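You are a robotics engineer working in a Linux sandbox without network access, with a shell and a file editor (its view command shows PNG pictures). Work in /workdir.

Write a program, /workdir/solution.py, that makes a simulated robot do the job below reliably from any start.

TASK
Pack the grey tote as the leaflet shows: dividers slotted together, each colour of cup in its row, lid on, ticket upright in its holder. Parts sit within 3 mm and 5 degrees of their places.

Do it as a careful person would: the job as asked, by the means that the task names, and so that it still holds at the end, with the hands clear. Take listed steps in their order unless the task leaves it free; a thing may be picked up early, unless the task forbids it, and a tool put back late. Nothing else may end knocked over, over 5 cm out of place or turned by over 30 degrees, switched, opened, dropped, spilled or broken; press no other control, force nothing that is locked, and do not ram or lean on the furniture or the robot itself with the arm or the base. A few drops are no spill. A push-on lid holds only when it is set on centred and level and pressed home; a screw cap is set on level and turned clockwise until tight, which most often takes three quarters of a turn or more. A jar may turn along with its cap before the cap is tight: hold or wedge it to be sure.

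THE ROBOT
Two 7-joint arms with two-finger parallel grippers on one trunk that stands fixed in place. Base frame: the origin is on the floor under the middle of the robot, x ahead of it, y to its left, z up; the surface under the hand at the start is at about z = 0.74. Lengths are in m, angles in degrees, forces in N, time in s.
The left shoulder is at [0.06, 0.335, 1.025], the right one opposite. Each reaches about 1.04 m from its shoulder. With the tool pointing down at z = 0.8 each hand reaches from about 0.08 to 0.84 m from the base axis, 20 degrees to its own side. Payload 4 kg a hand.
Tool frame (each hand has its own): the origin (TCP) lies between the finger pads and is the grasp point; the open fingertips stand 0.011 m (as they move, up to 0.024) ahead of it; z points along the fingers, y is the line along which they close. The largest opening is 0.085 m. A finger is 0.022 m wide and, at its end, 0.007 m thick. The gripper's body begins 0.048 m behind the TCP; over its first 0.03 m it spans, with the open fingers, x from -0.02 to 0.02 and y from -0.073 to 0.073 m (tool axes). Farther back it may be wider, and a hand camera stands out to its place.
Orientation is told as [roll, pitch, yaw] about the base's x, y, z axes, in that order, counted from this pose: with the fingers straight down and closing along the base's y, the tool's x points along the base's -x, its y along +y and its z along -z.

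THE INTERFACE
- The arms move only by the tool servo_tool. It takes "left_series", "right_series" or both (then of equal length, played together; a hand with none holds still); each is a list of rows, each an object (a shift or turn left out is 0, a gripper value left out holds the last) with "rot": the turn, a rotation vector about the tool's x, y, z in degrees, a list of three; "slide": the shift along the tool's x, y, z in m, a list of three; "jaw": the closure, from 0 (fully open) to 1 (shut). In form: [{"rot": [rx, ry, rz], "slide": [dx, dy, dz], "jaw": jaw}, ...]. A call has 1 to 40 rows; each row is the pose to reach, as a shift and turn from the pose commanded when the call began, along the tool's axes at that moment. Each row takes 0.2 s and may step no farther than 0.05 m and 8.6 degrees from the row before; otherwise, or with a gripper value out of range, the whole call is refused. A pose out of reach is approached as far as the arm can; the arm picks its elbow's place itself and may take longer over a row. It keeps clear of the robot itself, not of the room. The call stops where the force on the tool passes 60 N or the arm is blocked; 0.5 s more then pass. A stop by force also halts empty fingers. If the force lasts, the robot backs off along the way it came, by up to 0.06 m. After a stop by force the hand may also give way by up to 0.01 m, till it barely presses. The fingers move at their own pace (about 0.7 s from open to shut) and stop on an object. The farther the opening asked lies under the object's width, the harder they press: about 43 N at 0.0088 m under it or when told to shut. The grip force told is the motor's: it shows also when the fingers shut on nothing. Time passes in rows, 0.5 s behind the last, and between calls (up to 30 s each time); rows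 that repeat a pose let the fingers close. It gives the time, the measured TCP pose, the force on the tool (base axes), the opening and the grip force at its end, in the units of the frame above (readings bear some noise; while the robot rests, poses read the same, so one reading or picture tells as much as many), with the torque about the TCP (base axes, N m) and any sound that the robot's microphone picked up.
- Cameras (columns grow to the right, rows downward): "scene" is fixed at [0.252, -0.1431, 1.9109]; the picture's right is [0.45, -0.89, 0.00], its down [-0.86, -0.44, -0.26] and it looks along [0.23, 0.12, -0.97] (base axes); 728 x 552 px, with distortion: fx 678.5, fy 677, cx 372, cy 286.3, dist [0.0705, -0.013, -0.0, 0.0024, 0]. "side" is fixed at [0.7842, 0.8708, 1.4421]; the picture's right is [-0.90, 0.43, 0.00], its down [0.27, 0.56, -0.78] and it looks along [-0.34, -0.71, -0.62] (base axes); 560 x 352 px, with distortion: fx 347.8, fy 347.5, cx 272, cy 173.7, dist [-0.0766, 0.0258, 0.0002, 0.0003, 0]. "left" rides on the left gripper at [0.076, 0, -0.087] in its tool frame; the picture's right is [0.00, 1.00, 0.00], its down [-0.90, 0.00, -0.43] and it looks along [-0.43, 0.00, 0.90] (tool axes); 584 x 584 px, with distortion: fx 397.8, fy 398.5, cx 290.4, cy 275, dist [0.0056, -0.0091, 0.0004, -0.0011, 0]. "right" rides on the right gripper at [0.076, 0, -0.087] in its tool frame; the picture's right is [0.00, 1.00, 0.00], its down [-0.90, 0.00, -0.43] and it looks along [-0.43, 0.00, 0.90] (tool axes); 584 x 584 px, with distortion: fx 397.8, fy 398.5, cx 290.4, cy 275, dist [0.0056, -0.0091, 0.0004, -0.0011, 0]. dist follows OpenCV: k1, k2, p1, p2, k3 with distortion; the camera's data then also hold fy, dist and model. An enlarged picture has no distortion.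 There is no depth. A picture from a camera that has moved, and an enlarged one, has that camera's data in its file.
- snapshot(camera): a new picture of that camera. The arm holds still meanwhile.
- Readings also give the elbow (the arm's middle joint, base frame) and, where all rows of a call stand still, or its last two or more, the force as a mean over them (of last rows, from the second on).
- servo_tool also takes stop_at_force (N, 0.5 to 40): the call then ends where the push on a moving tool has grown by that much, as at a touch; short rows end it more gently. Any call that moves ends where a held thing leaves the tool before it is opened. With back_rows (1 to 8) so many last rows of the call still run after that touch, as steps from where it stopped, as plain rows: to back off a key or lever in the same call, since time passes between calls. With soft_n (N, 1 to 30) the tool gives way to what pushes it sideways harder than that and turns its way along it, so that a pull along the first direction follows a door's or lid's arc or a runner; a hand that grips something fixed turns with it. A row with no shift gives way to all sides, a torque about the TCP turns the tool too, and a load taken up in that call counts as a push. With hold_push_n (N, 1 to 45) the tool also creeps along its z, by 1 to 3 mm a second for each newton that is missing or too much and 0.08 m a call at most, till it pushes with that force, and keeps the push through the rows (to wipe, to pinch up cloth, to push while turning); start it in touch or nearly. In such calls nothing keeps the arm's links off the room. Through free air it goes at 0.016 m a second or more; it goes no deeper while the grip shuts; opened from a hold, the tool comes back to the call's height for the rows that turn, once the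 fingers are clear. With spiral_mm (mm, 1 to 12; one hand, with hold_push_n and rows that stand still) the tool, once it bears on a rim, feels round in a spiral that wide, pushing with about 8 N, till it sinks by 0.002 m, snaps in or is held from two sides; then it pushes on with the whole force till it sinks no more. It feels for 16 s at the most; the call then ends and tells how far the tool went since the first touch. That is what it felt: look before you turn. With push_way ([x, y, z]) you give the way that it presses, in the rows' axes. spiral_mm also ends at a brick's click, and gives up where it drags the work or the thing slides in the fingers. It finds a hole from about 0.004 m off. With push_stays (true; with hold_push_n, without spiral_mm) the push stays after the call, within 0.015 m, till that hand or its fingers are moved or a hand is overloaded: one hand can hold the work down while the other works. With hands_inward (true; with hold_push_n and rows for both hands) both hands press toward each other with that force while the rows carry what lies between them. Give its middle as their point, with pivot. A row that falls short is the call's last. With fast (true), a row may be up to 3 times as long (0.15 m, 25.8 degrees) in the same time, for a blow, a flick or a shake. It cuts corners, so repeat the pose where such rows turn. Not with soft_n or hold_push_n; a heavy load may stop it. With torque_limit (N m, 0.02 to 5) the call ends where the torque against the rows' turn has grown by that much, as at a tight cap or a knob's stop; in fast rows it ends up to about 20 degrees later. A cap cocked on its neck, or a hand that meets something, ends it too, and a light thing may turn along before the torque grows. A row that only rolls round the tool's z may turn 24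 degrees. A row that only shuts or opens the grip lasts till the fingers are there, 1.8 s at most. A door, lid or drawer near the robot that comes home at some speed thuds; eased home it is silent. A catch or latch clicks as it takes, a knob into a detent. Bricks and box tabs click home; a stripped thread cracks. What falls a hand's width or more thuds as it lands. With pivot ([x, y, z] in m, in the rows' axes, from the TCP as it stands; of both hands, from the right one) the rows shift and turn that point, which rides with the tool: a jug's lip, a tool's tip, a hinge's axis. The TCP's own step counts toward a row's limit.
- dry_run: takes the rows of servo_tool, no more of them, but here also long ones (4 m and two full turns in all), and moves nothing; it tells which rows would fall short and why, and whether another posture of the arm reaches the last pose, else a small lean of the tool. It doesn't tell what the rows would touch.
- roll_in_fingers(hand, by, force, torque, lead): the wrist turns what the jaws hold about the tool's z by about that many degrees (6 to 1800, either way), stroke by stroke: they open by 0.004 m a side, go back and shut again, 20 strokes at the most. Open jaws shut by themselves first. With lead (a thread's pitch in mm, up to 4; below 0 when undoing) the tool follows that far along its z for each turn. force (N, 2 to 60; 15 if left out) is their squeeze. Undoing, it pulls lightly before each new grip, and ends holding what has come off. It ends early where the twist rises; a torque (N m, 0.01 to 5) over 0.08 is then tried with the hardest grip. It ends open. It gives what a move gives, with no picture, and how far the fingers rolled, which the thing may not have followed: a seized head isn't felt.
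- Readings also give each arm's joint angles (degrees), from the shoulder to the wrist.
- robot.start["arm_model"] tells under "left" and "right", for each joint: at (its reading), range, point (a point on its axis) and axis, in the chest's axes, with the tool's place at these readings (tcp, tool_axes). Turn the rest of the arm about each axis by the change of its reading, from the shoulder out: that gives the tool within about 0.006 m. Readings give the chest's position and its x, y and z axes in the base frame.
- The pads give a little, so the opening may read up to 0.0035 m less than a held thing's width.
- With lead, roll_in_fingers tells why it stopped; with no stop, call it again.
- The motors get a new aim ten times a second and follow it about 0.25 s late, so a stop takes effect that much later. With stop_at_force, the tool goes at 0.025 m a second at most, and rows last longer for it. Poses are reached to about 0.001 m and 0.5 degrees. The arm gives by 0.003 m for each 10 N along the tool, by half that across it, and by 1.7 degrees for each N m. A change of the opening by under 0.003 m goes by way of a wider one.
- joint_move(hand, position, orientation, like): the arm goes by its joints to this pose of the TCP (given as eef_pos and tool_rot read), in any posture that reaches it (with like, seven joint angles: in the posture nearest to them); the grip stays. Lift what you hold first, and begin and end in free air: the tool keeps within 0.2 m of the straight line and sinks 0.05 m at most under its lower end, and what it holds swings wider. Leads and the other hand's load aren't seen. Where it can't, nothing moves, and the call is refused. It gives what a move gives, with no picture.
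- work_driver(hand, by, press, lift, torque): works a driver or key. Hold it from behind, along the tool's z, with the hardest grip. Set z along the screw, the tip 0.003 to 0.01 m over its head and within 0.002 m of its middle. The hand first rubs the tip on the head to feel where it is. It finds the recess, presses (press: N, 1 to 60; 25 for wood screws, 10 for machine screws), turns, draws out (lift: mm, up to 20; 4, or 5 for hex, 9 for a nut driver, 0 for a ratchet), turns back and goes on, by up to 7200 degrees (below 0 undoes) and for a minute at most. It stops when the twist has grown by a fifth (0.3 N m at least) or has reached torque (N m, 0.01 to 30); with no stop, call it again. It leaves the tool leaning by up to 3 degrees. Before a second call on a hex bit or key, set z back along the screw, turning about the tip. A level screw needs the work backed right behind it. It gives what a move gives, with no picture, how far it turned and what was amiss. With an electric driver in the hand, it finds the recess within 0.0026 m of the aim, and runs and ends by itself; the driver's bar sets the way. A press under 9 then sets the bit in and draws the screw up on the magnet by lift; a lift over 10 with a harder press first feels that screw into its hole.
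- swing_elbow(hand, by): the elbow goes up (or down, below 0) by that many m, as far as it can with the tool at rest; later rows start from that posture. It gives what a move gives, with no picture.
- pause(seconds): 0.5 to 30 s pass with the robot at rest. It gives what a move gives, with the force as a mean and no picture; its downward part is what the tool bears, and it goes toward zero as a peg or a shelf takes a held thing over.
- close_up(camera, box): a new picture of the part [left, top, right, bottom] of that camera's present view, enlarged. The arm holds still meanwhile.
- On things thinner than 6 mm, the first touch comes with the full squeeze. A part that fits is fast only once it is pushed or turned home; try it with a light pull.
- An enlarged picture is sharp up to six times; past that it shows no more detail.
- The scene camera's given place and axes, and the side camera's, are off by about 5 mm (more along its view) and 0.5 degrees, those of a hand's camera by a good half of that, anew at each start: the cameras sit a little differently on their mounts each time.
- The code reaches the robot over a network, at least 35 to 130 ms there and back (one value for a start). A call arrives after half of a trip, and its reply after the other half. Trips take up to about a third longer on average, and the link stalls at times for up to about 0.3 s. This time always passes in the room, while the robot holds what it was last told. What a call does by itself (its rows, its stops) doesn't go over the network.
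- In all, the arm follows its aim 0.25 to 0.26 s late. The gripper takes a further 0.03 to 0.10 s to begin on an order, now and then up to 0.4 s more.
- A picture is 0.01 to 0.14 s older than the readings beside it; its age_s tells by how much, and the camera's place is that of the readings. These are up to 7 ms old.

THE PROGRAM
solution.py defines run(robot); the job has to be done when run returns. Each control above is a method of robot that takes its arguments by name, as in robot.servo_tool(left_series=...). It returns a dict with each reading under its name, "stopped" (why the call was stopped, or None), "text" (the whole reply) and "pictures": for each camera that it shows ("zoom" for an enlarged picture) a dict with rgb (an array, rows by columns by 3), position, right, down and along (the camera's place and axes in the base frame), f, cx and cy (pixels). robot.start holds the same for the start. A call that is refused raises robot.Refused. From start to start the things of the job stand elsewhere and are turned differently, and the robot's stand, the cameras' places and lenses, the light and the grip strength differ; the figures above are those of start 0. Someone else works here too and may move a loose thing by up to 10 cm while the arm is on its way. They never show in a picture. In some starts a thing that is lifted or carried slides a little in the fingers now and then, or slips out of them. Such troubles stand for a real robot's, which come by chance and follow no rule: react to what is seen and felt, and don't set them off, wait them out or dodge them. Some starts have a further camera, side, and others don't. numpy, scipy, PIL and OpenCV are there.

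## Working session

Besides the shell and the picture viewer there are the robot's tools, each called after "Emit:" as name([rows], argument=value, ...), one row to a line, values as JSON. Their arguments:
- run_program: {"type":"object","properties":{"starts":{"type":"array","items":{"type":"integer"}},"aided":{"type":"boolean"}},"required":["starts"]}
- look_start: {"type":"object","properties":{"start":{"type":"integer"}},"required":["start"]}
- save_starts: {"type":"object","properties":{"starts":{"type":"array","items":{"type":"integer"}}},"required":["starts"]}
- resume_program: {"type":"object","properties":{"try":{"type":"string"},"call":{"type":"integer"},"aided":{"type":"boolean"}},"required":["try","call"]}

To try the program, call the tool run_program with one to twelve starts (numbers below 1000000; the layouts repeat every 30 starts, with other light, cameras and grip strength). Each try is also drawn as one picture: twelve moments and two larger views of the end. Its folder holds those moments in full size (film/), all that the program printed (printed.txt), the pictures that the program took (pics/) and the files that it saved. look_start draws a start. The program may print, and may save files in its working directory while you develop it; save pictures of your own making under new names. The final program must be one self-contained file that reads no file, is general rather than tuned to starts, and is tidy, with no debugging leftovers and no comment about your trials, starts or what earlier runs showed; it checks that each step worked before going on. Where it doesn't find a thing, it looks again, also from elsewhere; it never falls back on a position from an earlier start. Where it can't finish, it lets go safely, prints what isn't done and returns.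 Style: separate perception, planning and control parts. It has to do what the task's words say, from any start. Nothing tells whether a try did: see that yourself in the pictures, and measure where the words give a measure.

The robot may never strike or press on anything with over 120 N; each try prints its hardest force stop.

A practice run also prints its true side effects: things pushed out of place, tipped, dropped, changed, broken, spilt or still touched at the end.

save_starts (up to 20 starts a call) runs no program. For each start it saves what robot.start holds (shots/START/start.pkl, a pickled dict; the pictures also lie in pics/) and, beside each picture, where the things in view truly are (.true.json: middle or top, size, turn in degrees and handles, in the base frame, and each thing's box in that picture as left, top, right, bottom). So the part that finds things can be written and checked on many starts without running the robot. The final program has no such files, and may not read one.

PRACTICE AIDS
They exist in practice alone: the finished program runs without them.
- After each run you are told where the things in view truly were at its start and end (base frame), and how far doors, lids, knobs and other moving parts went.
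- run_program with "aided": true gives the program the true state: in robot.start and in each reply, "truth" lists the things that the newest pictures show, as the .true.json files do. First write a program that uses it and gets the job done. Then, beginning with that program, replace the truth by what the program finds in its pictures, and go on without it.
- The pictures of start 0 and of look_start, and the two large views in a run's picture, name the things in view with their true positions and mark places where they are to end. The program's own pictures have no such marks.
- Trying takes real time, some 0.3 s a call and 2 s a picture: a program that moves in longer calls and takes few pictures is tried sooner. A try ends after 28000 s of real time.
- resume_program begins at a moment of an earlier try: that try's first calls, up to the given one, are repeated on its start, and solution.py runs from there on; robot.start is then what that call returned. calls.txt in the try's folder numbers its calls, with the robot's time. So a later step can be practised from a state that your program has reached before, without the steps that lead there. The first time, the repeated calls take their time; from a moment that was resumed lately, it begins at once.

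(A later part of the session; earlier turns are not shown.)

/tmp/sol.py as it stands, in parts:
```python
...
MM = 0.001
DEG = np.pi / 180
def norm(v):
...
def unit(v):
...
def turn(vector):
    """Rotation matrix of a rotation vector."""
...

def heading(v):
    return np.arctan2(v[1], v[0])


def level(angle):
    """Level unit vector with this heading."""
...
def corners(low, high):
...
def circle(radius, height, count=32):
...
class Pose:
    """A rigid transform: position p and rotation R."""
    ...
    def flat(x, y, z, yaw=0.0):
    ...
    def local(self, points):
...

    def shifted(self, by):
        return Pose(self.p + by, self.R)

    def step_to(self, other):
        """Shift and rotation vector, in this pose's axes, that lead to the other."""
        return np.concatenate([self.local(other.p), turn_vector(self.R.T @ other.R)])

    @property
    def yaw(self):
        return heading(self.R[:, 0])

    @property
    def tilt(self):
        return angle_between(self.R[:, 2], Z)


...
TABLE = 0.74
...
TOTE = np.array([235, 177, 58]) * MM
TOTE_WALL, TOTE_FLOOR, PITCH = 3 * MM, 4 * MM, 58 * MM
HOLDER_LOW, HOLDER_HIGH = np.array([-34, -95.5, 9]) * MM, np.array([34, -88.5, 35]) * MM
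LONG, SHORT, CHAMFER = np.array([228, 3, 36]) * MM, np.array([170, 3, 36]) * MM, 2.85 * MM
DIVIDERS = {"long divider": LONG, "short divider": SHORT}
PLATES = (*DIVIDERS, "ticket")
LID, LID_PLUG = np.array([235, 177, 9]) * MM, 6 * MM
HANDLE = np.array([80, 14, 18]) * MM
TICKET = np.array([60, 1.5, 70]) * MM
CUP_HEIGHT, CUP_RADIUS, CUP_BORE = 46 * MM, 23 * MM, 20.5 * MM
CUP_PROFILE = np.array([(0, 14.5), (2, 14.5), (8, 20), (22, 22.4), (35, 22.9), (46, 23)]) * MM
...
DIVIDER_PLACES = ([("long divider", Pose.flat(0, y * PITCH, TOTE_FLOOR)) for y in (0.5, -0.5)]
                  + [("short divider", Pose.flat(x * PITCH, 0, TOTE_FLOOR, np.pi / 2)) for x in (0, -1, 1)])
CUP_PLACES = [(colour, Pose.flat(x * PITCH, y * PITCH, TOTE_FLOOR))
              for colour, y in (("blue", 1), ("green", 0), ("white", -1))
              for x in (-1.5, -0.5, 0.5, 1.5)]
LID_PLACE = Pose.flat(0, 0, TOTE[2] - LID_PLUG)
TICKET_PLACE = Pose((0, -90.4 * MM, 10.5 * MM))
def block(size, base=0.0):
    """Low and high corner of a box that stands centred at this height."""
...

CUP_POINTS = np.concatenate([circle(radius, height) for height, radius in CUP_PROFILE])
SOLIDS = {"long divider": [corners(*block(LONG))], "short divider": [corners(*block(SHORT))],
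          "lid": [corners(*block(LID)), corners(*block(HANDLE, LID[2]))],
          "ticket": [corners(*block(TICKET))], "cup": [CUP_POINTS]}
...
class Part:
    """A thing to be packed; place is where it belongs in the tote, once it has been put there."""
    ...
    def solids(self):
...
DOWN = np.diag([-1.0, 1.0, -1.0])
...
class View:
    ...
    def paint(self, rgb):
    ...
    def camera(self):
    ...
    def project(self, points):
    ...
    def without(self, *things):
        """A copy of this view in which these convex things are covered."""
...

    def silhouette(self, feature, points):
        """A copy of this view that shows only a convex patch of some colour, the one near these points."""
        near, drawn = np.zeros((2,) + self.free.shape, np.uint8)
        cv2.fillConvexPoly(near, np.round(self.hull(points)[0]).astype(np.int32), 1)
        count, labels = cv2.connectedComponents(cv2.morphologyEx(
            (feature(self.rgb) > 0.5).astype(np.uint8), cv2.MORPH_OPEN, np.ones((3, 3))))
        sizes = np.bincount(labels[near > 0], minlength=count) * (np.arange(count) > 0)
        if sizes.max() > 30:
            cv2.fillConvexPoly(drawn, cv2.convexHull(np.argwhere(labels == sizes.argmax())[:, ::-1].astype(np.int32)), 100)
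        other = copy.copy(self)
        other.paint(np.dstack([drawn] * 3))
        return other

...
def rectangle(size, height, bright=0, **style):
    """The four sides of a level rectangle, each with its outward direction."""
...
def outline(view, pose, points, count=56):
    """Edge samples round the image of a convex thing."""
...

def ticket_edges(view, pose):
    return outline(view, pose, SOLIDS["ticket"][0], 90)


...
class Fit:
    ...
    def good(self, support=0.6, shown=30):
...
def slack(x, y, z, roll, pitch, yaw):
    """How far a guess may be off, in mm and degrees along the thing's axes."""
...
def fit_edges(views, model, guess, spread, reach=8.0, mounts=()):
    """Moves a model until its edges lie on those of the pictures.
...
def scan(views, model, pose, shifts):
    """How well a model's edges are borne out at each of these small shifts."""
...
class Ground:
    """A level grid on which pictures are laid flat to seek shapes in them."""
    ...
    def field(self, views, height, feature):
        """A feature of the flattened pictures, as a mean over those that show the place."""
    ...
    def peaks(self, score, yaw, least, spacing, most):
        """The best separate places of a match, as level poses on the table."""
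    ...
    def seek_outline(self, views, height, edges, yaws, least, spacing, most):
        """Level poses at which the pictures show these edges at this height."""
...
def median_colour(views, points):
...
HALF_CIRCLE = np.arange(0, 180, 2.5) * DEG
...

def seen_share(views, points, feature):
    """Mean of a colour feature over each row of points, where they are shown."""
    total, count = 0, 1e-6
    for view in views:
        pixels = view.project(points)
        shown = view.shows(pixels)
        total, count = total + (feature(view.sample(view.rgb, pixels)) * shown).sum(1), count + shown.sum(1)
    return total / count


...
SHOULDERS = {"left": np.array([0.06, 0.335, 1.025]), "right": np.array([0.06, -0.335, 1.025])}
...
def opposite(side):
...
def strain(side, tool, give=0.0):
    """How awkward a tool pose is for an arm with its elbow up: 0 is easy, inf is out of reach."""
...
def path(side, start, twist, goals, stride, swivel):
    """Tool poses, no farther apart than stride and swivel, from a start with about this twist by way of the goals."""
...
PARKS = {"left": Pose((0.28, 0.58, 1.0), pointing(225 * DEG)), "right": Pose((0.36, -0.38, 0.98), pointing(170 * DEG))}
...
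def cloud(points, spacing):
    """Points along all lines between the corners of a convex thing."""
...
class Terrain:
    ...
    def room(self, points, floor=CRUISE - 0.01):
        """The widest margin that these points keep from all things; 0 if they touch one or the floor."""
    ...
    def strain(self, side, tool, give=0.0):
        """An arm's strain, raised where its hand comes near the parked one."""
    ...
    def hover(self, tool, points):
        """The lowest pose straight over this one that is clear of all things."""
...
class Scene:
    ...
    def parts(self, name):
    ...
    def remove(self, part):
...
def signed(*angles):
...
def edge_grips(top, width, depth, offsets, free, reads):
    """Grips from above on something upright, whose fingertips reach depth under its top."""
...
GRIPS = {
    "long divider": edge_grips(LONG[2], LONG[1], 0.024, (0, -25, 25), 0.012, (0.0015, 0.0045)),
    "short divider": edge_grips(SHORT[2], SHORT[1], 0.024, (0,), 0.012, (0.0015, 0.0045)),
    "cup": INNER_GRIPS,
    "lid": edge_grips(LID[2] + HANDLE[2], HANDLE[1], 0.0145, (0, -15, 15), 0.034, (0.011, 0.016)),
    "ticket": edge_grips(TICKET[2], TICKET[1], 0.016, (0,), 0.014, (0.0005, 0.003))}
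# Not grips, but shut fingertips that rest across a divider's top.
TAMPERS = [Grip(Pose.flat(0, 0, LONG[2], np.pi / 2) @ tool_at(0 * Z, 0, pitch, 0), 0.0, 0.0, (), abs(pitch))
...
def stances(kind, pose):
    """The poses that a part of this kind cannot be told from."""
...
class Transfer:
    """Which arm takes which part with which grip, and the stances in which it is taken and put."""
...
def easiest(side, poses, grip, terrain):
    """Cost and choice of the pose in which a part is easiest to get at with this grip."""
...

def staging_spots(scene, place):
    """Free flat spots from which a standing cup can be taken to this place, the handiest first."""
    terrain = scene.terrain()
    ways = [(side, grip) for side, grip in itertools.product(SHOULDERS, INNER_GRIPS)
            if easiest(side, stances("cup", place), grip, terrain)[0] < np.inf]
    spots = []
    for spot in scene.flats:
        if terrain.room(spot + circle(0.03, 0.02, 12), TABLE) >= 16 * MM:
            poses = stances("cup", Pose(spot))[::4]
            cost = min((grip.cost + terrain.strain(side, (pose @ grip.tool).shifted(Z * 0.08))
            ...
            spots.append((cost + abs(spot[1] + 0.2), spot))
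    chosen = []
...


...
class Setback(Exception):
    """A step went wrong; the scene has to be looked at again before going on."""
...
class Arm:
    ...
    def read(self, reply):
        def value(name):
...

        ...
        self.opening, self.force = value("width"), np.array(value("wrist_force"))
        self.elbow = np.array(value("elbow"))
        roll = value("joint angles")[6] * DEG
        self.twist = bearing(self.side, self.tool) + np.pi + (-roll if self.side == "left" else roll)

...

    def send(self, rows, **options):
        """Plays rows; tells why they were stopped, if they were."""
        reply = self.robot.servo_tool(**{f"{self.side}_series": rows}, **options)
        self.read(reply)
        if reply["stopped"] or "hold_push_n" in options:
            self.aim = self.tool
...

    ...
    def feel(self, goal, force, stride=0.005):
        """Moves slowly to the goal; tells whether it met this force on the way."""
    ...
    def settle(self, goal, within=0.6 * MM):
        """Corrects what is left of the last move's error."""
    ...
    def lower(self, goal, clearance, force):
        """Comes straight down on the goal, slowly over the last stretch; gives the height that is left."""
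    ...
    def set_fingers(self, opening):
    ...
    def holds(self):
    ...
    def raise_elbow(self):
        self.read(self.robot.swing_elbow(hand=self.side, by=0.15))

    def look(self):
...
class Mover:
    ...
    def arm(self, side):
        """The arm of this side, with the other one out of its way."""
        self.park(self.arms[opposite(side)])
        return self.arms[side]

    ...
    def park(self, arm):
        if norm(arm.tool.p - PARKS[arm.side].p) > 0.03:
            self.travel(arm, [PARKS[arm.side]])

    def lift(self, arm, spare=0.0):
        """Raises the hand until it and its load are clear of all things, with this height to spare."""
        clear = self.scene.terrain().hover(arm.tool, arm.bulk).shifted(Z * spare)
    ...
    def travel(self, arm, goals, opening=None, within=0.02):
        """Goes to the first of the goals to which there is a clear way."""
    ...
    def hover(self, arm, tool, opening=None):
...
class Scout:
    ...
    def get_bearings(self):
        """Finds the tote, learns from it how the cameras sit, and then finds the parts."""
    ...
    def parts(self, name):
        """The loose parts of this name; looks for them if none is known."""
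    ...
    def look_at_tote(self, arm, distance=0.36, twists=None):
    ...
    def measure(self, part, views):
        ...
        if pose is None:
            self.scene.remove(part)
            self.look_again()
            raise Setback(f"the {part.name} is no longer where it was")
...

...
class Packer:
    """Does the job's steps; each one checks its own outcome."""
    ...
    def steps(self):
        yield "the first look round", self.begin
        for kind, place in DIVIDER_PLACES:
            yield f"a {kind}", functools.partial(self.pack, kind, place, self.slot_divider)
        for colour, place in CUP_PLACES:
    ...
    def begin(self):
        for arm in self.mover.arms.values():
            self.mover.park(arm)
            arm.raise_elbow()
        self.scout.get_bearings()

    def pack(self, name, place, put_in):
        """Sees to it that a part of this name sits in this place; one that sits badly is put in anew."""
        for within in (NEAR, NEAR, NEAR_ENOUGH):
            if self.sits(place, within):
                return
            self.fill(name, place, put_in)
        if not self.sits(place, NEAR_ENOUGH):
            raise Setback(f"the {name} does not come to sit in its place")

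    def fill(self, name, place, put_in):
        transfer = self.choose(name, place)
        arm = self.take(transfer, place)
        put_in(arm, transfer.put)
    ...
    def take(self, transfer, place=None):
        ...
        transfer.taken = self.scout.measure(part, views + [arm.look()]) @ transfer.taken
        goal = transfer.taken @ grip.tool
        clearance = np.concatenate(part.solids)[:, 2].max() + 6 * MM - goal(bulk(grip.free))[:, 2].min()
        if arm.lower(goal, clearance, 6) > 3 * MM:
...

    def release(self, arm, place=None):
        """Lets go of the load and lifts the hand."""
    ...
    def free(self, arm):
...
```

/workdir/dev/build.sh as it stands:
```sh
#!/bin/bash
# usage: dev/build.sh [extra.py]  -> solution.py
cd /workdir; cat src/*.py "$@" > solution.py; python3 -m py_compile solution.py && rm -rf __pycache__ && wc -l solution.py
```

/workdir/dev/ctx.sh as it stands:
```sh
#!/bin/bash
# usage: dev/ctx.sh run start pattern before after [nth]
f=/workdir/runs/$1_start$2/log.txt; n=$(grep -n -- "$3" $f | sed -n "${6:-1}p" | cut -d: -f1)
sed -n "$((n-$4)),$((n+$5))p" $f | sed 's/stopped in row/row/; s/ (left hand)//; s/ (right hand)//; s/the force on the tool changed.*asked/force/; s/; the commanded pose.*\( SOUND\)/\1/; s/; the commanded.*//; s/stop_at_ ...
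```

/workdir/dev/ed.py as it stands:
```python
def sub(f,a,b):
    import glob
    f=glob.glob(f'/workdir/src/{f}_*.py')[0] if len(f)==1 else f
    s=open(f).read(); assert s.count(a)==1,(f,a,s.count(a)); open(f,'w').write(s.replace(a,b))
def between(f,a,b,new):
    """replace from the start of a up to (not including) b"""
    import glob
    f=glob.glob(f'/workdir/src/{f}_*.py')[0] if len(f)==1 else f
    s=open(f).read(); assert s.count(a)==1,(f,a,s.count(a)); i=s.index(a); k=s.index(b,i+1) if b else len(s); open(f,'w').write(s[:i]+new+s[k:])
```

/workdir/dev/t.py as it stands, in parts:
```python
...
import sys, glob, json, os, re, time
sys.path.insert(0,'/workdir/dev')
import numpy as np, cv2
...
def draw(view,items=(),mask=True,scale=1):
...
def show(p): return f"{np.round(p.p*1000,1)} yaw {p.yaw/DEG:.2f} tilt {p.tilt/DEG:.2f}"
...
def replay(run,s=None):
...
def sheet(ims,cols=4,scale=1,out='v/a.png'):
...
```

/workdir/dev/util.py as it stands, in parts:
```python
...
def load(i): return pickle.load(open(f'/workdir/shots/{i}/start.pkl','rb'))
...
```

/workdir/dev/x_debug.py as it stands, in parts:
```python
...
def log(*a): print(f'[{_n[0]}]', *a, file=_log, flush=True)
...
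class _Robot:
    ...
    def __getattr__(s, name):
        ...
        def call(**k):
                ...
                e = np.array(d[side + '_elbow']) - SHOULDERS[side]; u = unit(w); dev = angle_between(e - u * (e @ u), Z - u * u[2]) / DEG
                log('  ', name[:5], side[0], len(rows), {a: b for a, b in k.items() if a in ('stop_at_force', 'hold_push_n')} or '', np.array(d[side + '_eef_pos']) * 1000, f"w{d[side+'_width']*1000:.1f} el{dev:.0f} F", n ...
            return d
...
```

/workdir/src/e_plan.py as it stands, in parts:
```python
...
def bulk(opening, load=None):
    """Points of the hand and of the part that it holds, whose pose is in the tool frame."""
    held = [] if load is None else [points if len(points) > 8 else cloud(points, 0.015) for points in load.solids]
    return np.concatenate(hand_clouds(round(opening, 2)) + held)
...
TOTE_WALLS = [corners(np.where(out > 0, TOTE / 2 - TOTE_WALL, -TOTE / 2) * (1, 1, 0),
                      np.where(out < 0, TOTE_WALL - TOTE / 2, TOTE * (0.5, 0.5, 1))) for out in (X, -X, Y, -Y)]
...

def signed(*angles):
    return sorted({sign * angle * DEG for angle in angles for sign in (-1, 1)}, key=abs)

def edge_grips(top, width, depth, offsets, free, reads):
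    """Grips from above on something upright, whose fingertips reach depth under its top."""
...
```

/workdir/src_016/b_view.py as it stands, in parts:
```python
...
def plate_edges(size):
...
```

View /workdir/v/a.png

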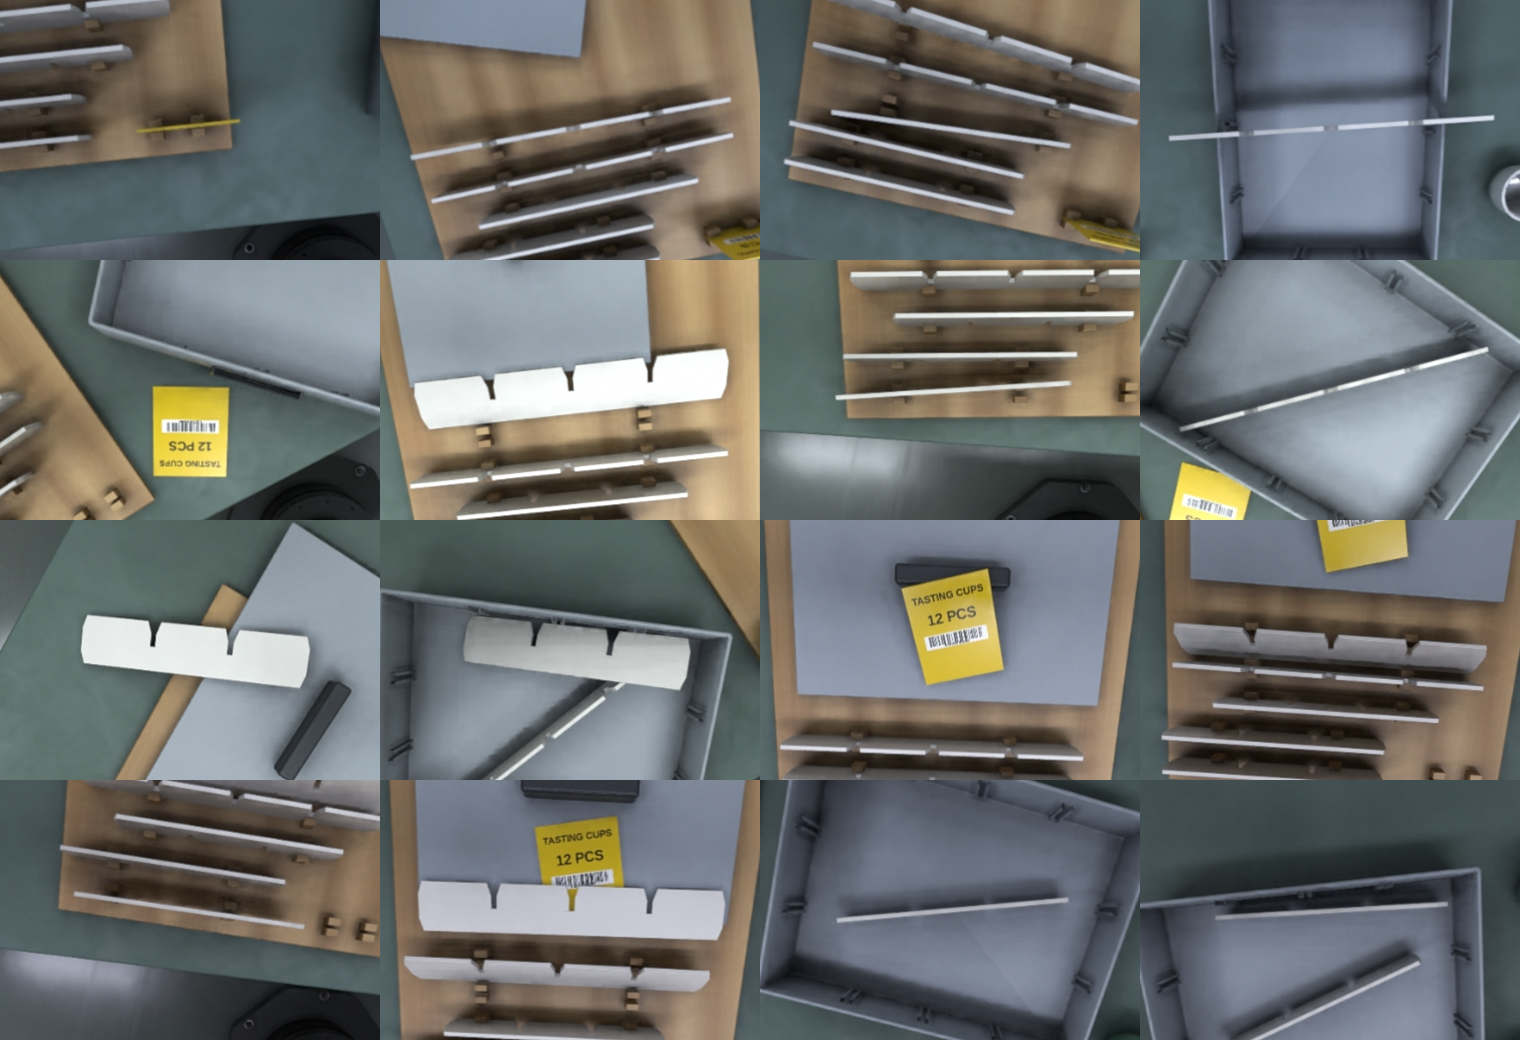

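```bash
cd /workdir && grep " r " runs/019_start144/log.txt | grep -v look | sed -n 1,14p | cut -c1-100; echo; grep " r " runs/018_start123/log.txt | grep -v look | sed -n 1,22p | cut -c1-100; echo; for f in runs/01[6-9]*/log.txt; do echo -n "$(basename $(dirname $f)): "; grep -o " [lr] [0-9].* el[0-9]*" $f | awk '{e=substr($NF,3)+0; if(e>45) c[$1]++} END{print c["l"]+0, c["r"]+0}'; done | tr '\n' ' '; python3 - <<'E'
import pickle
d=pickle.load(open('/workdir/shots/0/start.pkl','rb'))
for s in ('left','right'): print(s,[(j['range'],j['at']) for j in d['arm_model'][s]['joints']] if 'joints' in d['arm_model'][s] else d['arm_model'][s])
E
```

```text
[5]    swing r 0  [ 422.2 -343.  1095.7] w85.1 el19 F [ 0.  -0.6  0.3]  
[6]    servo r 16  [ 386.6 -364.4 1029.7] w85.1 el3 F [-0.6  0.4  0.4]  
[7]    servo r 12  [ 359.6 -381.1  979.8] w85.1 el2 F [ 0.3  1.  -0.6]  
[8]    swing r 0  [ 359.9 -380.9  979.9] w85.1 el2 F [-0.9  0.  -0.7]  
[18]    servo r 5  [ 408.9 -409.6 1112.5] w85.1 el17 F [-0.5 -0.2 -0.5]  
[20]    servo r 10  [ 735.  -413.3 1110.9] w85.1 el28 F [ 1.  -0.1  0.2]  
[22]    servo r 9  [ 731.5 -167.4 1109.5] w85.1 el81 F [ 0.  -0.3  0.4]  
[23]    swing r 0  [ 731.4 -167.5 1110. ] w85.1 el72 F [-0.2  0.8  0.7]  
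[24]    servo r 4  [ 730.2 -164.2 1110.2] w85.1 el74 F [-0.1  0.3 -0.2]  
[26]    swing r 0  [ 730.6 -164.1 1110.4] w85.1 el70 F [-0.1 -0.1  0.1]  
[27]    servo r 10  [ 408.3 -105.  1111.7] w85.1 el45 F [0.6 0.3 0.4]  
[29]    swing r 0  [ 408.8 -105.5 1111.4] w85.1 el15 F [-0.2 -0.4 -0.2]  
[30]    servo r 16  [575.2 -85.  992.9] w85.1 el69 F [-0.3  0.2  1. ]  
[31]    swing r 0  [574.9 -85.2 993.7] w85.1 el37 F [0.2 0.6 0. ]  

[5]    swing r 0  [ 425.7 -338.2 1088.8] w85.1 el20 F [-1.3 -0.1 -0.3]  
[6]    servo r 16  [ 388.2 -361.9 1026.6] w85.1 el3 F [-0.7  1.2 -0.2]  
[7]    servo r 12  [ 360.6 -380.4  979.4] w85.1 el1 F [ 1.   0.2 -1.2]  
[8]    swing r 0  [ 360.6 -380.7  979.5] w85.1 el1 F [ 0.8  0.4 -0.1]  
[18]    servo r 5  [ 408.7 -409.1 1111.2] w85.1 el16 F [0.4 0.2 0. ]  
[20]    servo r 10  [ 734.2 -412.3 1111.9] w85.1 el28 F [-0.2 -0.2 -0.1]  
[22]    servo r 9  [ 730.2 -166.2 1110.5] w85.1 el75 F [-0.5  0.3 -0.3]  
[23]    swing r 0  [ 730.2 -166.5 1110.8] w85.1 el74 F [-0.5 -0.7  0.7]  
[24]    servo r 4  [ 730.1 -164.5 1110.8] w85.1 el71 F [ 1.   0.3 -0.5]  
[26]    swing r 0  [ 730.1 -164.6 1110.8] w85.1 el71 F [0.  0.7 0.4]  
[27]    servo r 13  [ 357.7 -379.2  981.6] w85.1 el66 F [ 0.5  0.7 -0.2]  
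[28]    swing r 0  [ 358.1 -378.7  981.6] w85.1 el7 F [ 0.4 -0.6  0.1]  
[38]    servo r 6  [ 344.4 -308.3 1072. ] w85.1 el13 F [-0.1  0.2  0.6]  
[40]    servo r 10  [ 664.4 -333.  1071.7] w85.1 el21 F [ 0.1 -0.8 -0.1]  
[42]    swing r 0  [ 664.  -332.5 1071.9] w85.1 el16 F [-1.  -0.2  0.1]  
[43]    servo r 10  [ 665.1  -11.2 1072.2] w85.1 el23 F [ 0.6 -0.1 -0.6]  
[45]    swing r 0  [ 665.1  -11.8 1072.2] w85.1 el14 F [-0.4  0.1 -0.8]  
[46]    servo r 10  [ 342.4   -4.5 1075.9] w85.1 el5 F [ 0.3 -0.3  1.4]  
[48]    servo r 16  [518.7 -60.9 992.8] w85.1 el0 F [0.5 0.8 0.4]  
[49]    servo r 7  [596.  -84.3 955.6] w85.1 el9 F [ 0.8 -0.7  0.7]  
[51]    servo r 16  [ 501.8 -186.   968. ] w85.1 el6 F [-0.1  0.8  0.4]  
[53]    servo r 8  [522.  -65.8 937.6] w85.1 el12 F [0.2 0.7 0.2]  

016_start120: 0 1 016_start121: 2 0 016_start122: 0 7 016_start123: 0 0 016_start125: 9 0 016_start126: 0 0 016_start127: 0 0 016_start128: 0 0 016_start129: 5 0 016_start130: 0 0 016_start131: 0 0 016_start132: 0 0 018_start122: 1 1 018_start123: 0 5 018_start125: 0 1 018_start127: 0 0 018_start129: 5 0 018_start130: 0 0 018_start131: 0 0 018_start132: 0 5 019_start140: 0 0 019_start141: 0 0 019_start144: 0 13 019_start147: 8 0 left {'at': [3.7, 29.99, -28.16, 78.64, 14.15, 74.84, 147.64], 'range': [[-175.0, 175.0], [-126.0, 126.0], [-175.0, 175.0], [2.0, 145.0], [-175.0, 175.0], [-117.0, 117.0], [-175.0, 175.0]], 'point': [[0.06, 0.33, -0.1284], [0.0603, 0.3354, 0.0], [0.1657, 0.3349, 0.1822], [0.2677, 0.3227, 0.3659], [0.4347, 0.2096, 0.3129], [0.521, 0.1548, 0.2852], [0.5209, 0.1546, 0.1177]], 'axis': [[0.0, 0.0, -1.0], [0.0646, 0.9979, 0.0], [0.4989, -0.0323, 0.8661], [0.4648, 0.8534, -0.2359], [0.8154, -0.5164, -0.2616], [0.535, 0.8448, 0.0], [0.0, 0.0, -1.0]], 'slides': [False, False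, False, False, False, False, False], 'tcp': [0.5209, 0.1546, -0.0243], 'tool_axes': [[-1.0, -0.0003, 0.0], [-0.0003, 1.0, 0.0], [0.0, 0.0, -1.0]]}
right {'at': [-35.93, 31.56, -75.56, 82.28, 30.48, 89.1, 142.25], 'range': [[-175.0, 175.0], [-126.0, 126.0], [-175.0, 175.0], [2.0, 145.0], [-175.0, 175.0], [-117.0, 117.0], [-175.0, 175.0]], 'point': [[0.06, -0.33, -0.1284], [0.0568, -0.3344, 0.0], [0.1423, -0.4041, 0.1793], [0.2281, -0.4643, 0.3618], [0.3895, -0.3324, 0.3619], [0.4732, -0.2674, 0.3603], [0.4732, -0.2672, 0.1929]], 'axis': [[0.0, 0.0, 1.0], [0.5867, 0.8098, 0.0], [-0.4238, 0.3071, -0.8521], [-0.5219, 0.6861, 0.5068], [-0.7905, -0.6122, 0.0148], [-0.6123, 0.7906, -0.0004], [-0.0009, -0.0002, 1.0]], 'slides': [False, False, False, False, False, False, False], 'tcp': [0.4734, -0.2672, 0.0508], 'tool_axes': [[-1.0, -0.0001, -0.0009], [-0.0001, 1.0, 0.0002], [0.0009, 0.0002, -1.0]]}
```

```bash
cd /workdir && python3 - <<'E'
import sys; sys.path.insert(0,'dev')
from ed import *
sub('dev/x_debug.py',"el{dev:.0f} F\", np.array(d[side + '_wrist_force']),","el{dev:.0f} F\", np.array(d[side + '_wrist_force']), 'J', [round(j) for j in d[side + '_joint angles']], f'L{norm(w)*1000:.0f}',")
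E
sed -i 's#s/stop_at_force/saf/;#s/stop_at_force/saf/; s/ J \\[[^]]*\\] L[0-9]*//;#' dev/ctx.sh
cat > dev/x_first.py <<'E'

def run(robot):
    P = Packer(_Robot(robot))
    try: P.begin()
    except Setback as e: print(e)
E
dev/build.sh dev/x_debug.py dev/x_first.py
```

```text
2065 solution.py
```

Emit:
run_program(starts=[144])

```text
start 144: the program ran to its end; ended at 75 s after 40 calls; force stops 0; side effects: none; picture: runs/020_start144/film.png
truly, at the start (base frame, m): grey tote middle [0.598, -0.036, 0.769], turned 4.0 degrees; long divider middle [0.48, 0.252, 0.766], turned -88.0 degrees; long divider middle [0.506, 0.253, 0.766], turned -88.0 degrees; short divider middle [0.399, 0.287, 0.766], turned -88.0 degrees; short divider middle [0.425, 0.287, 0.766], turned -88.0 degrees; short divider middle [0.453, 0.251, 0.766], turned -88.0 degrees; white tasting cup middle [0.642, -0.57, 0.763], turned -115.0 degrees; white tasting cup middle [0.68, -0.234, 0.763], turned -56.0 degrees; white tasting cup middle [0.399, -0.108, 0.763], turned 95.0 degrees; white tasting cup middle [0.86, -0.349, 0.763], turned -28.0 degrees; green tasting cup middle [0.511, -0.324, 0.771], turned 135.0 degrees; green tasting cup middle [0.526, -0.456, 0.771], turned 157.0 degrees; green tasting cup middle [0.588, -0.35, 0.771], turned -113.0 degrees; green tasting cup middle [0.737, -0.551, 0.763], turned 113.0 degrees; blue tasting cup middle [0.52, -0.549, 0.763], turned -130.0 degrees; blue tasting cup middle [0.401, -0.451, 0.771], turned -171.0 degrees
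truly, at the end (base frame, m): grey tote middle [0.598, -0.036, 0.769], turned 4.0 degrees; long divider middle [0.48, 0.252, 0.766], turned -88.0 degrees; long divider middle [0.506, 0.253, 0.766], turned -88.0 degrees; short divider middle [0.399, 0.287, 0.766], turned -88.0 degrees; short divider middle [0.425, 0.287, 0.766], turned -88.0 degrees; short divider middle [0.453, 0.251, 0.766], turned -88.0 degrees; white tasting cup middle [0.642, -0.57, 0.763], turned -115.0 degrees; white tasting cup middle [0.68, -0.234, 0.763], turned -56.0 degrees; white tasting cup middle [0.399, -0.108, 0.763], turned 95.0 degrees; white tasting cup middle [0.86, -0.349, 0.763], turned -28.0 degrees; green tasting cup middle [0.511, -0.324, 0.771], turned 135.0 degrees; green tasting cup middle [0.526, -0.456, 0.771], turned 157.0 degrees; green tasting cup middle [0.588, -0.35, 0.771], turned -113.0 degrees; green tasting cup middle [0.737, -0.551, 0.763], turned 113.0 degrees; blue tasting cup middle [0.52, -0.549, 0.763], turned -130.0 degrees; blue tasting cup middle [0.401, -0.451, 0.771], turned -171.0 degrees
the right arm did not get there: it fell short
```

```bash
cd /workdir && grep -v look runs/020_start144/log.txt | sed 's/ F \[[^]]*\]//; s/ w85\.[0-9]//; s/   s/s/' | head -32 | cut -c1-110
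```

```text
[1] servo l 16  [ 368.4  323.9 1043.3] el0 J [1, 1, 0, 106, 0, 72, 70] L449  
[2] servo l 16  [ 285.3  564.6 1002.3] el2 J [-24, 5, 25, 110, -3, 65, 11] L431  
[3] servo l 1  [279.7 579.6 999.9] el4 J [-25, 6, 27, 109, -3, 65, 8] L435  
[4] swing l 0  [ 280.   579.2 1000.2] el3 J [-25, 6, 26, 109, -3, 65, 8] L435  
[5] swing r 0  [ 422.2 -342.8 1095.8] el18 J [116, -15, 105, 92, 14, 84, 168] L525  
[6] servo r 16  [ 386.1 -364.9 1029.7] el3 J [120, -5, 125, 106, 4, 70, 75] L454  
[7] servo r 12  [ 360.1 -380.1  980. ] el2 J [121, -5, 131, 117, 4, 60, -1] L403  
[8] swing r 0  [ 360.  -380.1  980. ] el2 J [121, -5, 131, 117, 4, 60, -2] L403  
[9] servo l 15  [ 708.7  357.7 1112.9] el11 J [8, 39, 15, 41, 0, 86, -48] L691  
[11] servo l 9  [ 424.4  481.8 1112.7] el1 J [-1, -2, 18, 98, 5, 66, -28] L488  
[13] servo l 6  [ 374.2  291.1 1113.1] el2 J [12, -8, -7, 104, 13, 73, -67] L459  
[15] servo l 7  [ 492.3   81.7 1111.2] el8 J [27, 18, -18, 77, 22, 76, -68] L578  
[17] servo l 16  [280.4 581.6 999.6] el4 J [-25, 7, 27, 109, -4, 65, 9] L436  
[18] servo r 5  [ 409.4 -409.9 1112.3] el16 J [118, 11, 146, 105, -13, 67, 20] L461  
[20] servo r 10  [ 735.5 -413.7 1111.6] el29 J [161, -45, 140, 37, 36, 88, -35] L700  
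[22] servo r 9  [ 730.1 -166.7 1109.7] el78 J [175, -56, 92, 36, 76, 99, -22] L705  
[23] swing r 0  [ 730.  -166.6 1110.4] el73 J [176, -55, 96, 35, 72, 98, -22] L705  
[24] servo r 4  [ 730.4 -164.3 1111.2] el74 J [176, -55, 96, 36, 72, 98, -22] L705  
[26] swing r 0  [ 730.4 -164.  1110.9] el74 J [176, -55, 96, 36, 72, 98, -22] L704  
[27] servo r 10  [ 407.5 -105.4 1111.3] el48 J [151, -31, 74, 97, 48, 87, -73] L503  
[29] swing r 0  [ 407.8 -105.1 1111.1] el8 J [142, -7, 96, 97, 20, 69, -45] L505  
[30] servo r 16  [573.8 -84.6 993.1] el65 J [168, -56, 98, 68, 50, 88, 37] L618  
[31] swing r 0  [574.1 -84.9 993.6] el34 J [174, -43, 129, 68, 25, 77, 53] L618  
[32] servo r 5  [625.5 -78.3 955.7] el56 J [175, -60, 114, 50, 39, 90, 79] L673  
[34] swing r 0  [626.  -78.6 956. ] el56 J [175, -60, 115, 50, 39, 90, 79] L673  
[35] servo r 11  [610.9 -63.1 967.5] el73 J [175, -64, 96, 56, 59, 95, 59] L657  
[36] swing r 0  [610.9 -63.1 967.6] el73 J [175, -64, 96, 56, 59, 95, 59] L658  
[37] swing r 0  [610.9 -63.1 967.6] el73 J [175, -64, 96, 56, 59, 95, 59] L658  
[38] servo r 16  [607.5 -61.8 970.9] el71 J [176, -62, 98, 57, 57, 94, 56] L654  
[39] swing r 0  [607.5 -61.7 970.9] el71 J [176, -62, 98, 57, 57, 94, 56] L654  
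[40] servo r 4  [591.3 -56.4 987. ] el65 J [175, -58, 99, 64, 58, 90, 44] L631  
```

```bash
cd /workdir && python3 - <<'E'
import sys; sys.path.insert(0,'dev')
from ed import *
sub('g','''        self.elbow = np.array(value("elbow"))
        roll = value("joint angles")[6] * DEG
''','''        self.elbow, self.joints = np.array(value("elbow")), np.array(value("joint angles")) * DEG
        roll = self.joints[6]
''')
sub('g','''    @property
    def bulk(self):''','''    @property
    def wound(self):
        """Whether the arm is twisted in itself, which brings its joints to their stops early."""
        return np.abs(self.joints[[0, 2, 4]]).max() > 95 * DEG

    @property
    def bulk(self):''')
sub('g','''    def send(self, rows, **options):
        """Plays rows; tells why they were stopped, if they were."""
        reply = self.robot.servo_tool(**{f"{self.side}_series": rows}, **options)
        self.read(reply)
''','''    def order(self, control, **arguments):
        try:
            reply = control(**arguments)
        except self.robot.Refused as refusal:
            raise Setback(f"the {self.side} arm refused: {refusal}") from None
        self.read(reply)
        return reply

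    def send(self, rows, **options):
        """Plays rows; tells why they were stopped, if they were."""
        reply = self.order(self.robot.servo_tool, **{f"{self.side}_series": rows}, **options)
''')
sub('g','''        self.read(self.robot.swing_elbow(hand=self.side, by=0.15))
''','''        self.order(self.robot.swing_elbow, hand=self.side, by=0.15)

    def unwind(self):
        angles = Rotation.from_matrix(self.tool.R @ DOWN).as_euler("xyz", degrees=True)
        self.order(self.robot.joint_move, hand=self.side, position=self.tool.p.tolist(), orientation=angles.tolist(),
                   like=[0, 5, 0, 110, 0, 65, 0])
        self.aim = self.tool
''')
sub('g','''        """The arm of this side, with the other one out of its way."""
        self.park(self.arms[opposite(side)])
''','''        """The arm of this side, ready to work and with the other one out of its way."""
        if self.arms[side].wound and not self.arms[side].load:
            self.park(self.arms[side])
        self.park(self.arms[opposite(side)])
''')
sub('g','''            self.travel(arm, [PARKS[arm.side]])
''','''            self.travel(arm, [PARKS[arm.side]])
            if arm.wound and not arm.load:
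                arm.unwind()
''')
sub('j','''        for arm in self.mover.arms.values():
            self.mover.park(arm)
            arm.raise_elbow()
        self.scout.get_bearings()
''','''        for arm in self.mover.arms.values():
            self.mover.park(arm)
            arm.raise_elbow()
        self.scout.get_bearings()

    def draw_tote_near(self):
        """Slides the empty tote a little by one of its walls, if a place in it is hard to reach."""
        haul = None if self.failed else plan_haul(self.scene)
        if haul:
            self.errand, arm = haul, self.mover.arm(haul.side)
            self.scout.look_at_tote(arm)
            self.mover.hover(arm, self.scene.tote @ haul.grip.tool, haul.grip.free)
            self.grasp(arm, haul.grip, self.scene.tote, 0.02, "tote")
            arm.feel(arm.aim.shifted(haul.put.p - haul.taken.p), 15)
            self.free(arm)
            self.scout.look_at_tote(arm)
''')
sub('j','''        yield "the first look round", self.begin
''','''        yield "the first look round", self.begin
        yield "bringing the tote within reach", self.draw_tote_near
''')
between('j','''        goal = transfer.taken @ grip.tool
        clearance''','''        self.scene.remove(part)
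        arm.load = Part(''','''        lowest = (transfer.taken @ grip.tool)(bulk(grip.free))[:, 2].min()
        self.grasp(arm, grip, transfer.taken, np.concatenate(part.solids)[:, 2].max() + 6 * MM - lowest, part.name)
''')
sub('j','''    def release(self, arm, place=None):''','''    def grasp(self, arm, grip, pose, clearance, name):
        """Comes down on the thing at this pose and shuts the fingers on it."""
        goal = pose @ grip.tool
        if arm.lower(goal, clearance, 6) > 3 * MM:
            raise Setback(f"the fingers met something on their way to the {name}")
        arm.settle(goal)
        arm.grip = grip
        arm.set_fingers(grip.hold)
        if not arm.holds():
            raise Setback(f"the fingers missed the {name}")

    def release(self, arm, place=None):''')
sub('e','''# Not grips, but shut''','''WALL_GRIPS = [replace(grip, tool=Pose.flat(*(out * (TOTE - TOTE_WALL) / 2), heading(out) + way) @ grip.tool)
              for grip in edge_grips(TOTE[2], TOTE_WALL, 0.013, (0,), 0.014, (0.0015, 0.0045))[:3]
              for out in (X, -X, Y, -Y) for way in signed(90)]
# Not grips, but shut''')
sub('e','''def staging_spots(scene, place):''','''def within_reach(scene, tote):
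    """Whether all parts could be brought to a tote that stands here, even if it creeps a little."""
    def serves(side, grip, kind, pose):
        tools = [stance @ grip.tool for stance in stances(kind, pose)]
        return any(max(strain(side, tool), strain(side, tool.shifted(Z * 0.08))) < np.inf for tool in tools)

    places = DIVIDER_PLACES + [("cup", place) for _, place in CUP_PLACES] + [("lid", LID_PLACE), ("ticket", TICKET_PLACE)]
    for kind, place in places:
        sources = [] if kind == "cup" else [part.pose for part in scene.parts(kind) if part.upright]
        for creep in circle(0.012, 0, 3):
            if not any(all(serves(side, grip, kind, pose) for pose in [tote.shifted(creep) @ place] + sources)
                       for grip in GRIPS[kind] for side in SHOULDERS):
                return False
    return True


def plan_haul(scene):
    """A short slide of the tote that brings all of it within reach; None if none is needed or will do."""
    if within_reach(scene, scene.tote):
        return None
    terrain, foot = replace(scene, tote=None).terrain(), cloud(corners(*block(TOTE)), 0.01)
    for length, aside in itertools.product((0.02, 0.032), signed(0, 25, 50)):
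        goal = scene.tote.shifted(-level(aside) * length)
        if terrain.room(goal(foot), TABLE - MM) >= 8 * MM and within_reach(scene, goal):
            hauls = [Transfer(max(easiest(side, [pose], grip, terrain)[0] for pose in (scene.tote, goal))
                              + 10 * norm(np.cross(scene.tote.R @ grip.tool.p, level(aside))[2:]),
                              side, None, grip, scene.tote, goal) for side in SHOULDERS for grip in WALL_GRIPS]
            return min((haul for haul in hauls if haul.cost < np.inf), key=lambda haul: haul.cost, default=None)
    return None


def staging_spots(scene, place):''')
E
python3 - <<'E'
import sys; sys.path.insert(0,'/workdir/dev')
from t import *
for run,s in (('018',131),('016',126),('015',4),('018',125),('018',123),('018',129)):
    R=replay(run,s); data=pickle.load(open(f'/workdir/runs/{run}_start{s}/data.pkl','rb'))
    i=[k for k,e in enumerate(data) if 'take' in e['tag']][0]; sc=R[i].scene
    t=time.time(); h=plan_haul(sc); print(s,within_reach(sc,sc.tote),h and (h.side,round(h.cost,2),(h.put.p-h.taken.p)*1000,show(sc.tote@h.grip.tool)),round(time.time()-t,1))
E
```

```text
131 False ('right', np.float64(0.22), array([-20.,   0.,   0.]), '[590.6 -53.5 811. ] yaw 91.85 tilt 170.00') 0.6
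126 True None 0.5
4 True None 0.5
125 True None 0.3
123 True None 0.2
129 True None 0.2
```

```bash
cd /workdir && python3 - <<'E'
import sys; sys.path.insert(0,'dev')
from ed import *
sub('a','''SOLIDS = {"long divider": [corners(*block(LONG))], "short divider": [corners(*block(SHORT))],
''','''SOLIDS = {"long divider": [tapered(LONG)], "short divider": [tapered(SHORT)],
''')
sub('a','''CUP_POINTS = np.concatenate''','''def tapered(size):
    """Corners of a divider, whose ends draw in towards its top and bottom."""
    low, high = block(size)
    return np.concatenate([corners(low + inset, high - inset) for inset in (X * CHAMFER, Z * TAPER)])


CUP_POINTS = np.concatenate''')
sub('a','''LONG, SHORT, CHAMFER = np.array([228, 3, 36]) * MM, np.array([170, 3, 36]) * MM, 2.85 * MM
DIVIDERS = {"long divider": LONG, "short divider": SHORT}
PLATES = (*DIVIDERS, "ticket")
''','''LONG, SHORT, TICKET = np.array([(228, 3, 36), (170, 3, 36), (60, 1.5, 70)]) * MM
CHAMFER, TAPER = 2.85 * MM, 11 * MM
DIVIDERS = {"long divider": LONG, "short divider": SHORT}
PLATES = {**DIVIDERS, "ticket": TICKET}
''')
sub('a','TICKET = np.array([60, 1.5, 70]) * MM\n','')
sub('e','''[points if len(points) > 8 else cloud(points, 0.015) for points in load.solids]''','''[points if load.kind == "cup" else cloud(points, 0.015) for points in load.solids]''')
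sub('b','''    def silhouette(self''','''    def blurred(self, width):
        """A copy of this view whose edges are felt from farther away."""
        other = copy.copy(self)
        other.paint(cv2.GaussianBlur(self.rgb, (0, 0), width) * width)
        return other

    def silhouette(self''')
sub('b','''def ticket_edges(view, pose):
    return outline(view, pose, SOLIDS["ticket"][0], 90)
''','''def plate_edges(kind):
    return lambda view, pose: outline(view, pose, SOLIDS[kind][0], 90)


ticket_edges = plate_edges("ticket")
''')
sub('c','''def seen_share(views''','''def upright_grid(xs, zs):
    return np.array([(x, 0, z) for x in xs for z in zs]) * MM


# Points of a plate's notches or label, and plain points to compare them with.
MARKS = {"long divider": (upright_grid((-58, 0, 58), range(23, 35, 2)), upright_grid((-46, -12, 12, 46), range(23, 35, 2))),
         "short divider": (upright_grid((-29, 29), range(2, 14, 2)), upright_grid((-41, -17, 17, 41), range(2, 14, 2))),
         "ticket": (upright_grid(range(-20, 21, 2), (25, 28, 31)), upright_grid((-24, -5, 0, 5, 24), (8, 12, 16)))}


def mark_contrast(views, kind, pose):
    """How clearly the marks that tell a plate's top from its bottom are seen at this pose."""
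    facing = [view for view in views if abs(unit(pose.local(view.camera.p))[1]) > 0.3]
    contrasts = [np.abs(np.log(np.divide(*(median_colour([view], pose(points)) + 10 for points in MARKS[kind])))).max()
                 for view in facing]
    return np.nanmax(contrasts + [0.0])


def divider_guesses(views, kind, region, known):
    """Likely poses: each long band in the first view is tried at all heights and slants in the others."""
    size, top, soft = PLATES[kind], views[0], [view.blurred(2.0) for view in views]
    bands = [np.concatenate([edges for _, edges in rectangle(np.array([size[0], width * MM, 0]), 0)]) for width in (4, 18, 33)]
    guesses = []
    for band in bands:
        for hint in region.seek_outline([top.without(*known)], TABLE + 0.03, band, HALF_CIRCLE, 0.15, 0.012, 3):
            hint, tries = hint.shifted(Z * 0.03), []
            ray = (top.camera.p - hint.p) / (top.camera.p - hint.p)[2]
            shifts = np.array([ray * up + hint.R[:, 1] * aside for up in range(-28, 50, 4) for aside in (-5, 0, 5)]) * MM
            for roll, pitch in itertools.product(np.arange(-75, 91, 15) * DEG, signed(0, 4, 8, 13, 18)):
                pose = hint @ Pose(R=turn(Y * pitch) @ turn(X * roll)) @ Pose(-Z * size[2] / 2)
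                scores = scan(soft, plate_edges(kind), pose, shifts) - 0.1 * abs(pitch)
                scores[pose(SOLIDS[kind][0])[:, 2].min() + shifts[:, 2] < TABLE - 4 * MM] = 0
                tries.append((scores.max(), pose.shifted(shifts[scores.argmax()])))
            guesses += [pose for _, pose in sorted(tries, key=lambda item: -item[0])[:3]]
    return guesses


def fit_divider(views, kind, guess):
    model, shifts = plate_edges(kind), np.arange(-25, 26)[:, None] * MM
    pose = fit_edges(views, model, guess, slack(1, 4, 4, 8, 3, 2), 6).pose
    shifts = shifts * pose.R[:, 0]
    return fit_edges(views, model, pose.shifted(shifts[scan(views, model, pose, shifts).argmax()]), slack(2, 2, 2, 4, 1, 1), 4)


def fit_stray_ticket(views, region):
    spots = region.peaks(cv2.GaussianBlur(region.field(views[:1], TABLE + 0.02, yellowness), (0, 0), 8),
                         np.zeros(region.shape), 0.05, 1, 1)
    fits = []
    for spot in spots:
        patches = [view.silhouette(yellowness, spot(corners((-0.04, -0.04, 0), (0.04, 0.04, 0.07)))) for view in views]
        for yaw, (roll, height) in itertools.product(HALF_CIRCLE[::12], ((90, 10), (60, 25), (120, 25), (0, 43))):
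            guess = Pose(spot.p + Z * height * MM, turn(Z * yaw) @ turn(X * roll * DEG)) @ Pose(-Z * TICKET[2] / 2)
            fits.append(fit_edges(patches, ticket_edges, guess, slack(20, 20, 20, 20, 20, 20), 40))
    return fits


def find_stray_plate(views, kind, spot, others, known):
    """A plate in any pose near the spot that is none of the other plates; known solids are passed over."""
    region, size = Ground(spot, (0.22, 0.22)), PLATES[kind]
    if kind == "ticket":
        fits = fit_stray_ticket(views, region)
    else:
        fits = [fit_divider(views, kind, guess) for guess in divider_guesses(views, kind, region, known)]
    for fit in sorted(fits, key=lambda fit: -fit.support):
        ways_up = [fit.pose, fit.pose @ Pose(Z * size[2], turn(Y * np.pi))]
        part = Part(kind, max(ways_up, key=lambda pose: mark_contrast(views, kind, pose)))
        print('     ', round(fit.support, 2), fit.shown, np.round(part.middle * 1000), round(part.pose.tilt / DEG), np.round([mark_contrast(views, kind, p) for p in ways_up], 2)) if DEBUG else 0
        apart = all((np.abs(other.pose.local(part.middle) - Z * size[2] / 2) > (0.1, 0.005, 0.012)).any() for other in others)
        if fit.good(0.5, 120) and apart and mark_contrast(views, kind, part.pose) > 0.2:
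            return part
    return None
DEBUG = 0

def seen_share(views''')
s=open('src/e_plan.py').read(); a=s.index('def signed('); b=s.index('def edge_grips'); blk=s[a:b]; open('src/e_plan.py','w').write(s[:a]+s[b:])
sub('a','def heading(v):',blk+'def heading(v):')
E
cat > dev/t_stray.py <<'E'
import sys; sys.path.insert(0,'/workdir/dev')
from t import *
ims=[]; sol.DEBUG=len(sys.argv)>1
for s in (140,141,147):
    R=replay('019',s); D=pickle.load(open(f'/workdir/runs/019_start{s}/drops.pkl','rb')); found=[]
    for k,d in enumerate(D):
        vs=[R[d['first']+j] for j in range(3)]; sc=vs[0].scene; t=time.time()
        others=[p for p in sc.loose+found if p.kind in DIVIDERS]
        known=[p.solids[0] for p in others]+[sc.tote(w[w[:,2]>0]) for w in TOTE_WALLS]
        p=find_stray_plate(vs,d['kind'],np.array(d['centre']),others,known)
        print(s,d['kind'],d['where'],np.round(np.array(d['centre'])*1000),d.get('tilt'),'->',p and (np.round(p.middle*1000,1),round(p.pose.tilt/DEG)),f'{time.time()-t:.0f}s')
        if p: found.append(p)
        v=vs[1]; c=v.project(np.array([d['centre']]))[0]; im=draw(v,[(p.pose,plate_edges(p.kind))] if p else [],False)
        if p:
            for u in v.project(p.pose(MARKS[p.kind][0])): cv2.circle(im,(int(u[0]+.5),int(u[1]+.5)),1,(0,255,0),-1)
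        ims.append(cv2.getRectSubPix(im,(380,170),(float(int(c[0]))+.5,float(int(c[1]))+.5)))
sheet(ims,4,1)
E
python3 dev/t_stray.py
```

```text
140 ticket rack [427. 294. 760.] None -> None 0s
140 long divider rack [538. 413. 775.] 5 -> (array([538.7, 411.7, 775.6]), 5) 12s
140 short divider rack [477. 425. 766.] 0 -> (array([477.9, 423.6, 765.9]), 0) 13s
140 long divider tote [526.  56. 816.] 0 -> None 15s
141 ticket table [496. 100. 760.] None -> (array([467.1, 115.6, 740.9]), 89) 3s
141 long divider rack [573. 321. 755.] 71 -> (array([572.2, 319.8, 755.4]), 67) 13s
141 short divider rack [439. 363. 775.] 6 -> (array([438.7, 361.7, 775.5]), 6) 10s
141 long divider tote [541.  -7. 762.] 0 -> (array([540.8,  -7.6, 763.9]), 1) 12s
141 short divider lid [700. 465. 756.] 86 -> (array([699.9, 464.3, 756.1]), 83) 14s
141 short divider rim [581. -61. 768.] 77 -> (array([580.2, -61.4, 768.6]), 75) 12s
147 ticket lid [581. 340. 760.] None -> (array([595.3, 337. , 770. ]), 76) 2s
147 long divider rack [499. 353. 764.] 33 -> (array([499.1, 352.4, 763.3]), 33) 10s
147 short divider rack [398. 376. 780.] 0 -> (array([397.8, 375.8, 780. ]), 0) 9s
147 long divider lid [547. 344. 761.] 90 -> (array([546.3, 342.9, 761. ]), 92) 9s
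147 short divider tote [544.  38. 762.] 0 -> (array([544. ,  37.1, 762.1]), 0) 10s
147 short divider rim [615.  19. 762.] 0 -> None 14s
```

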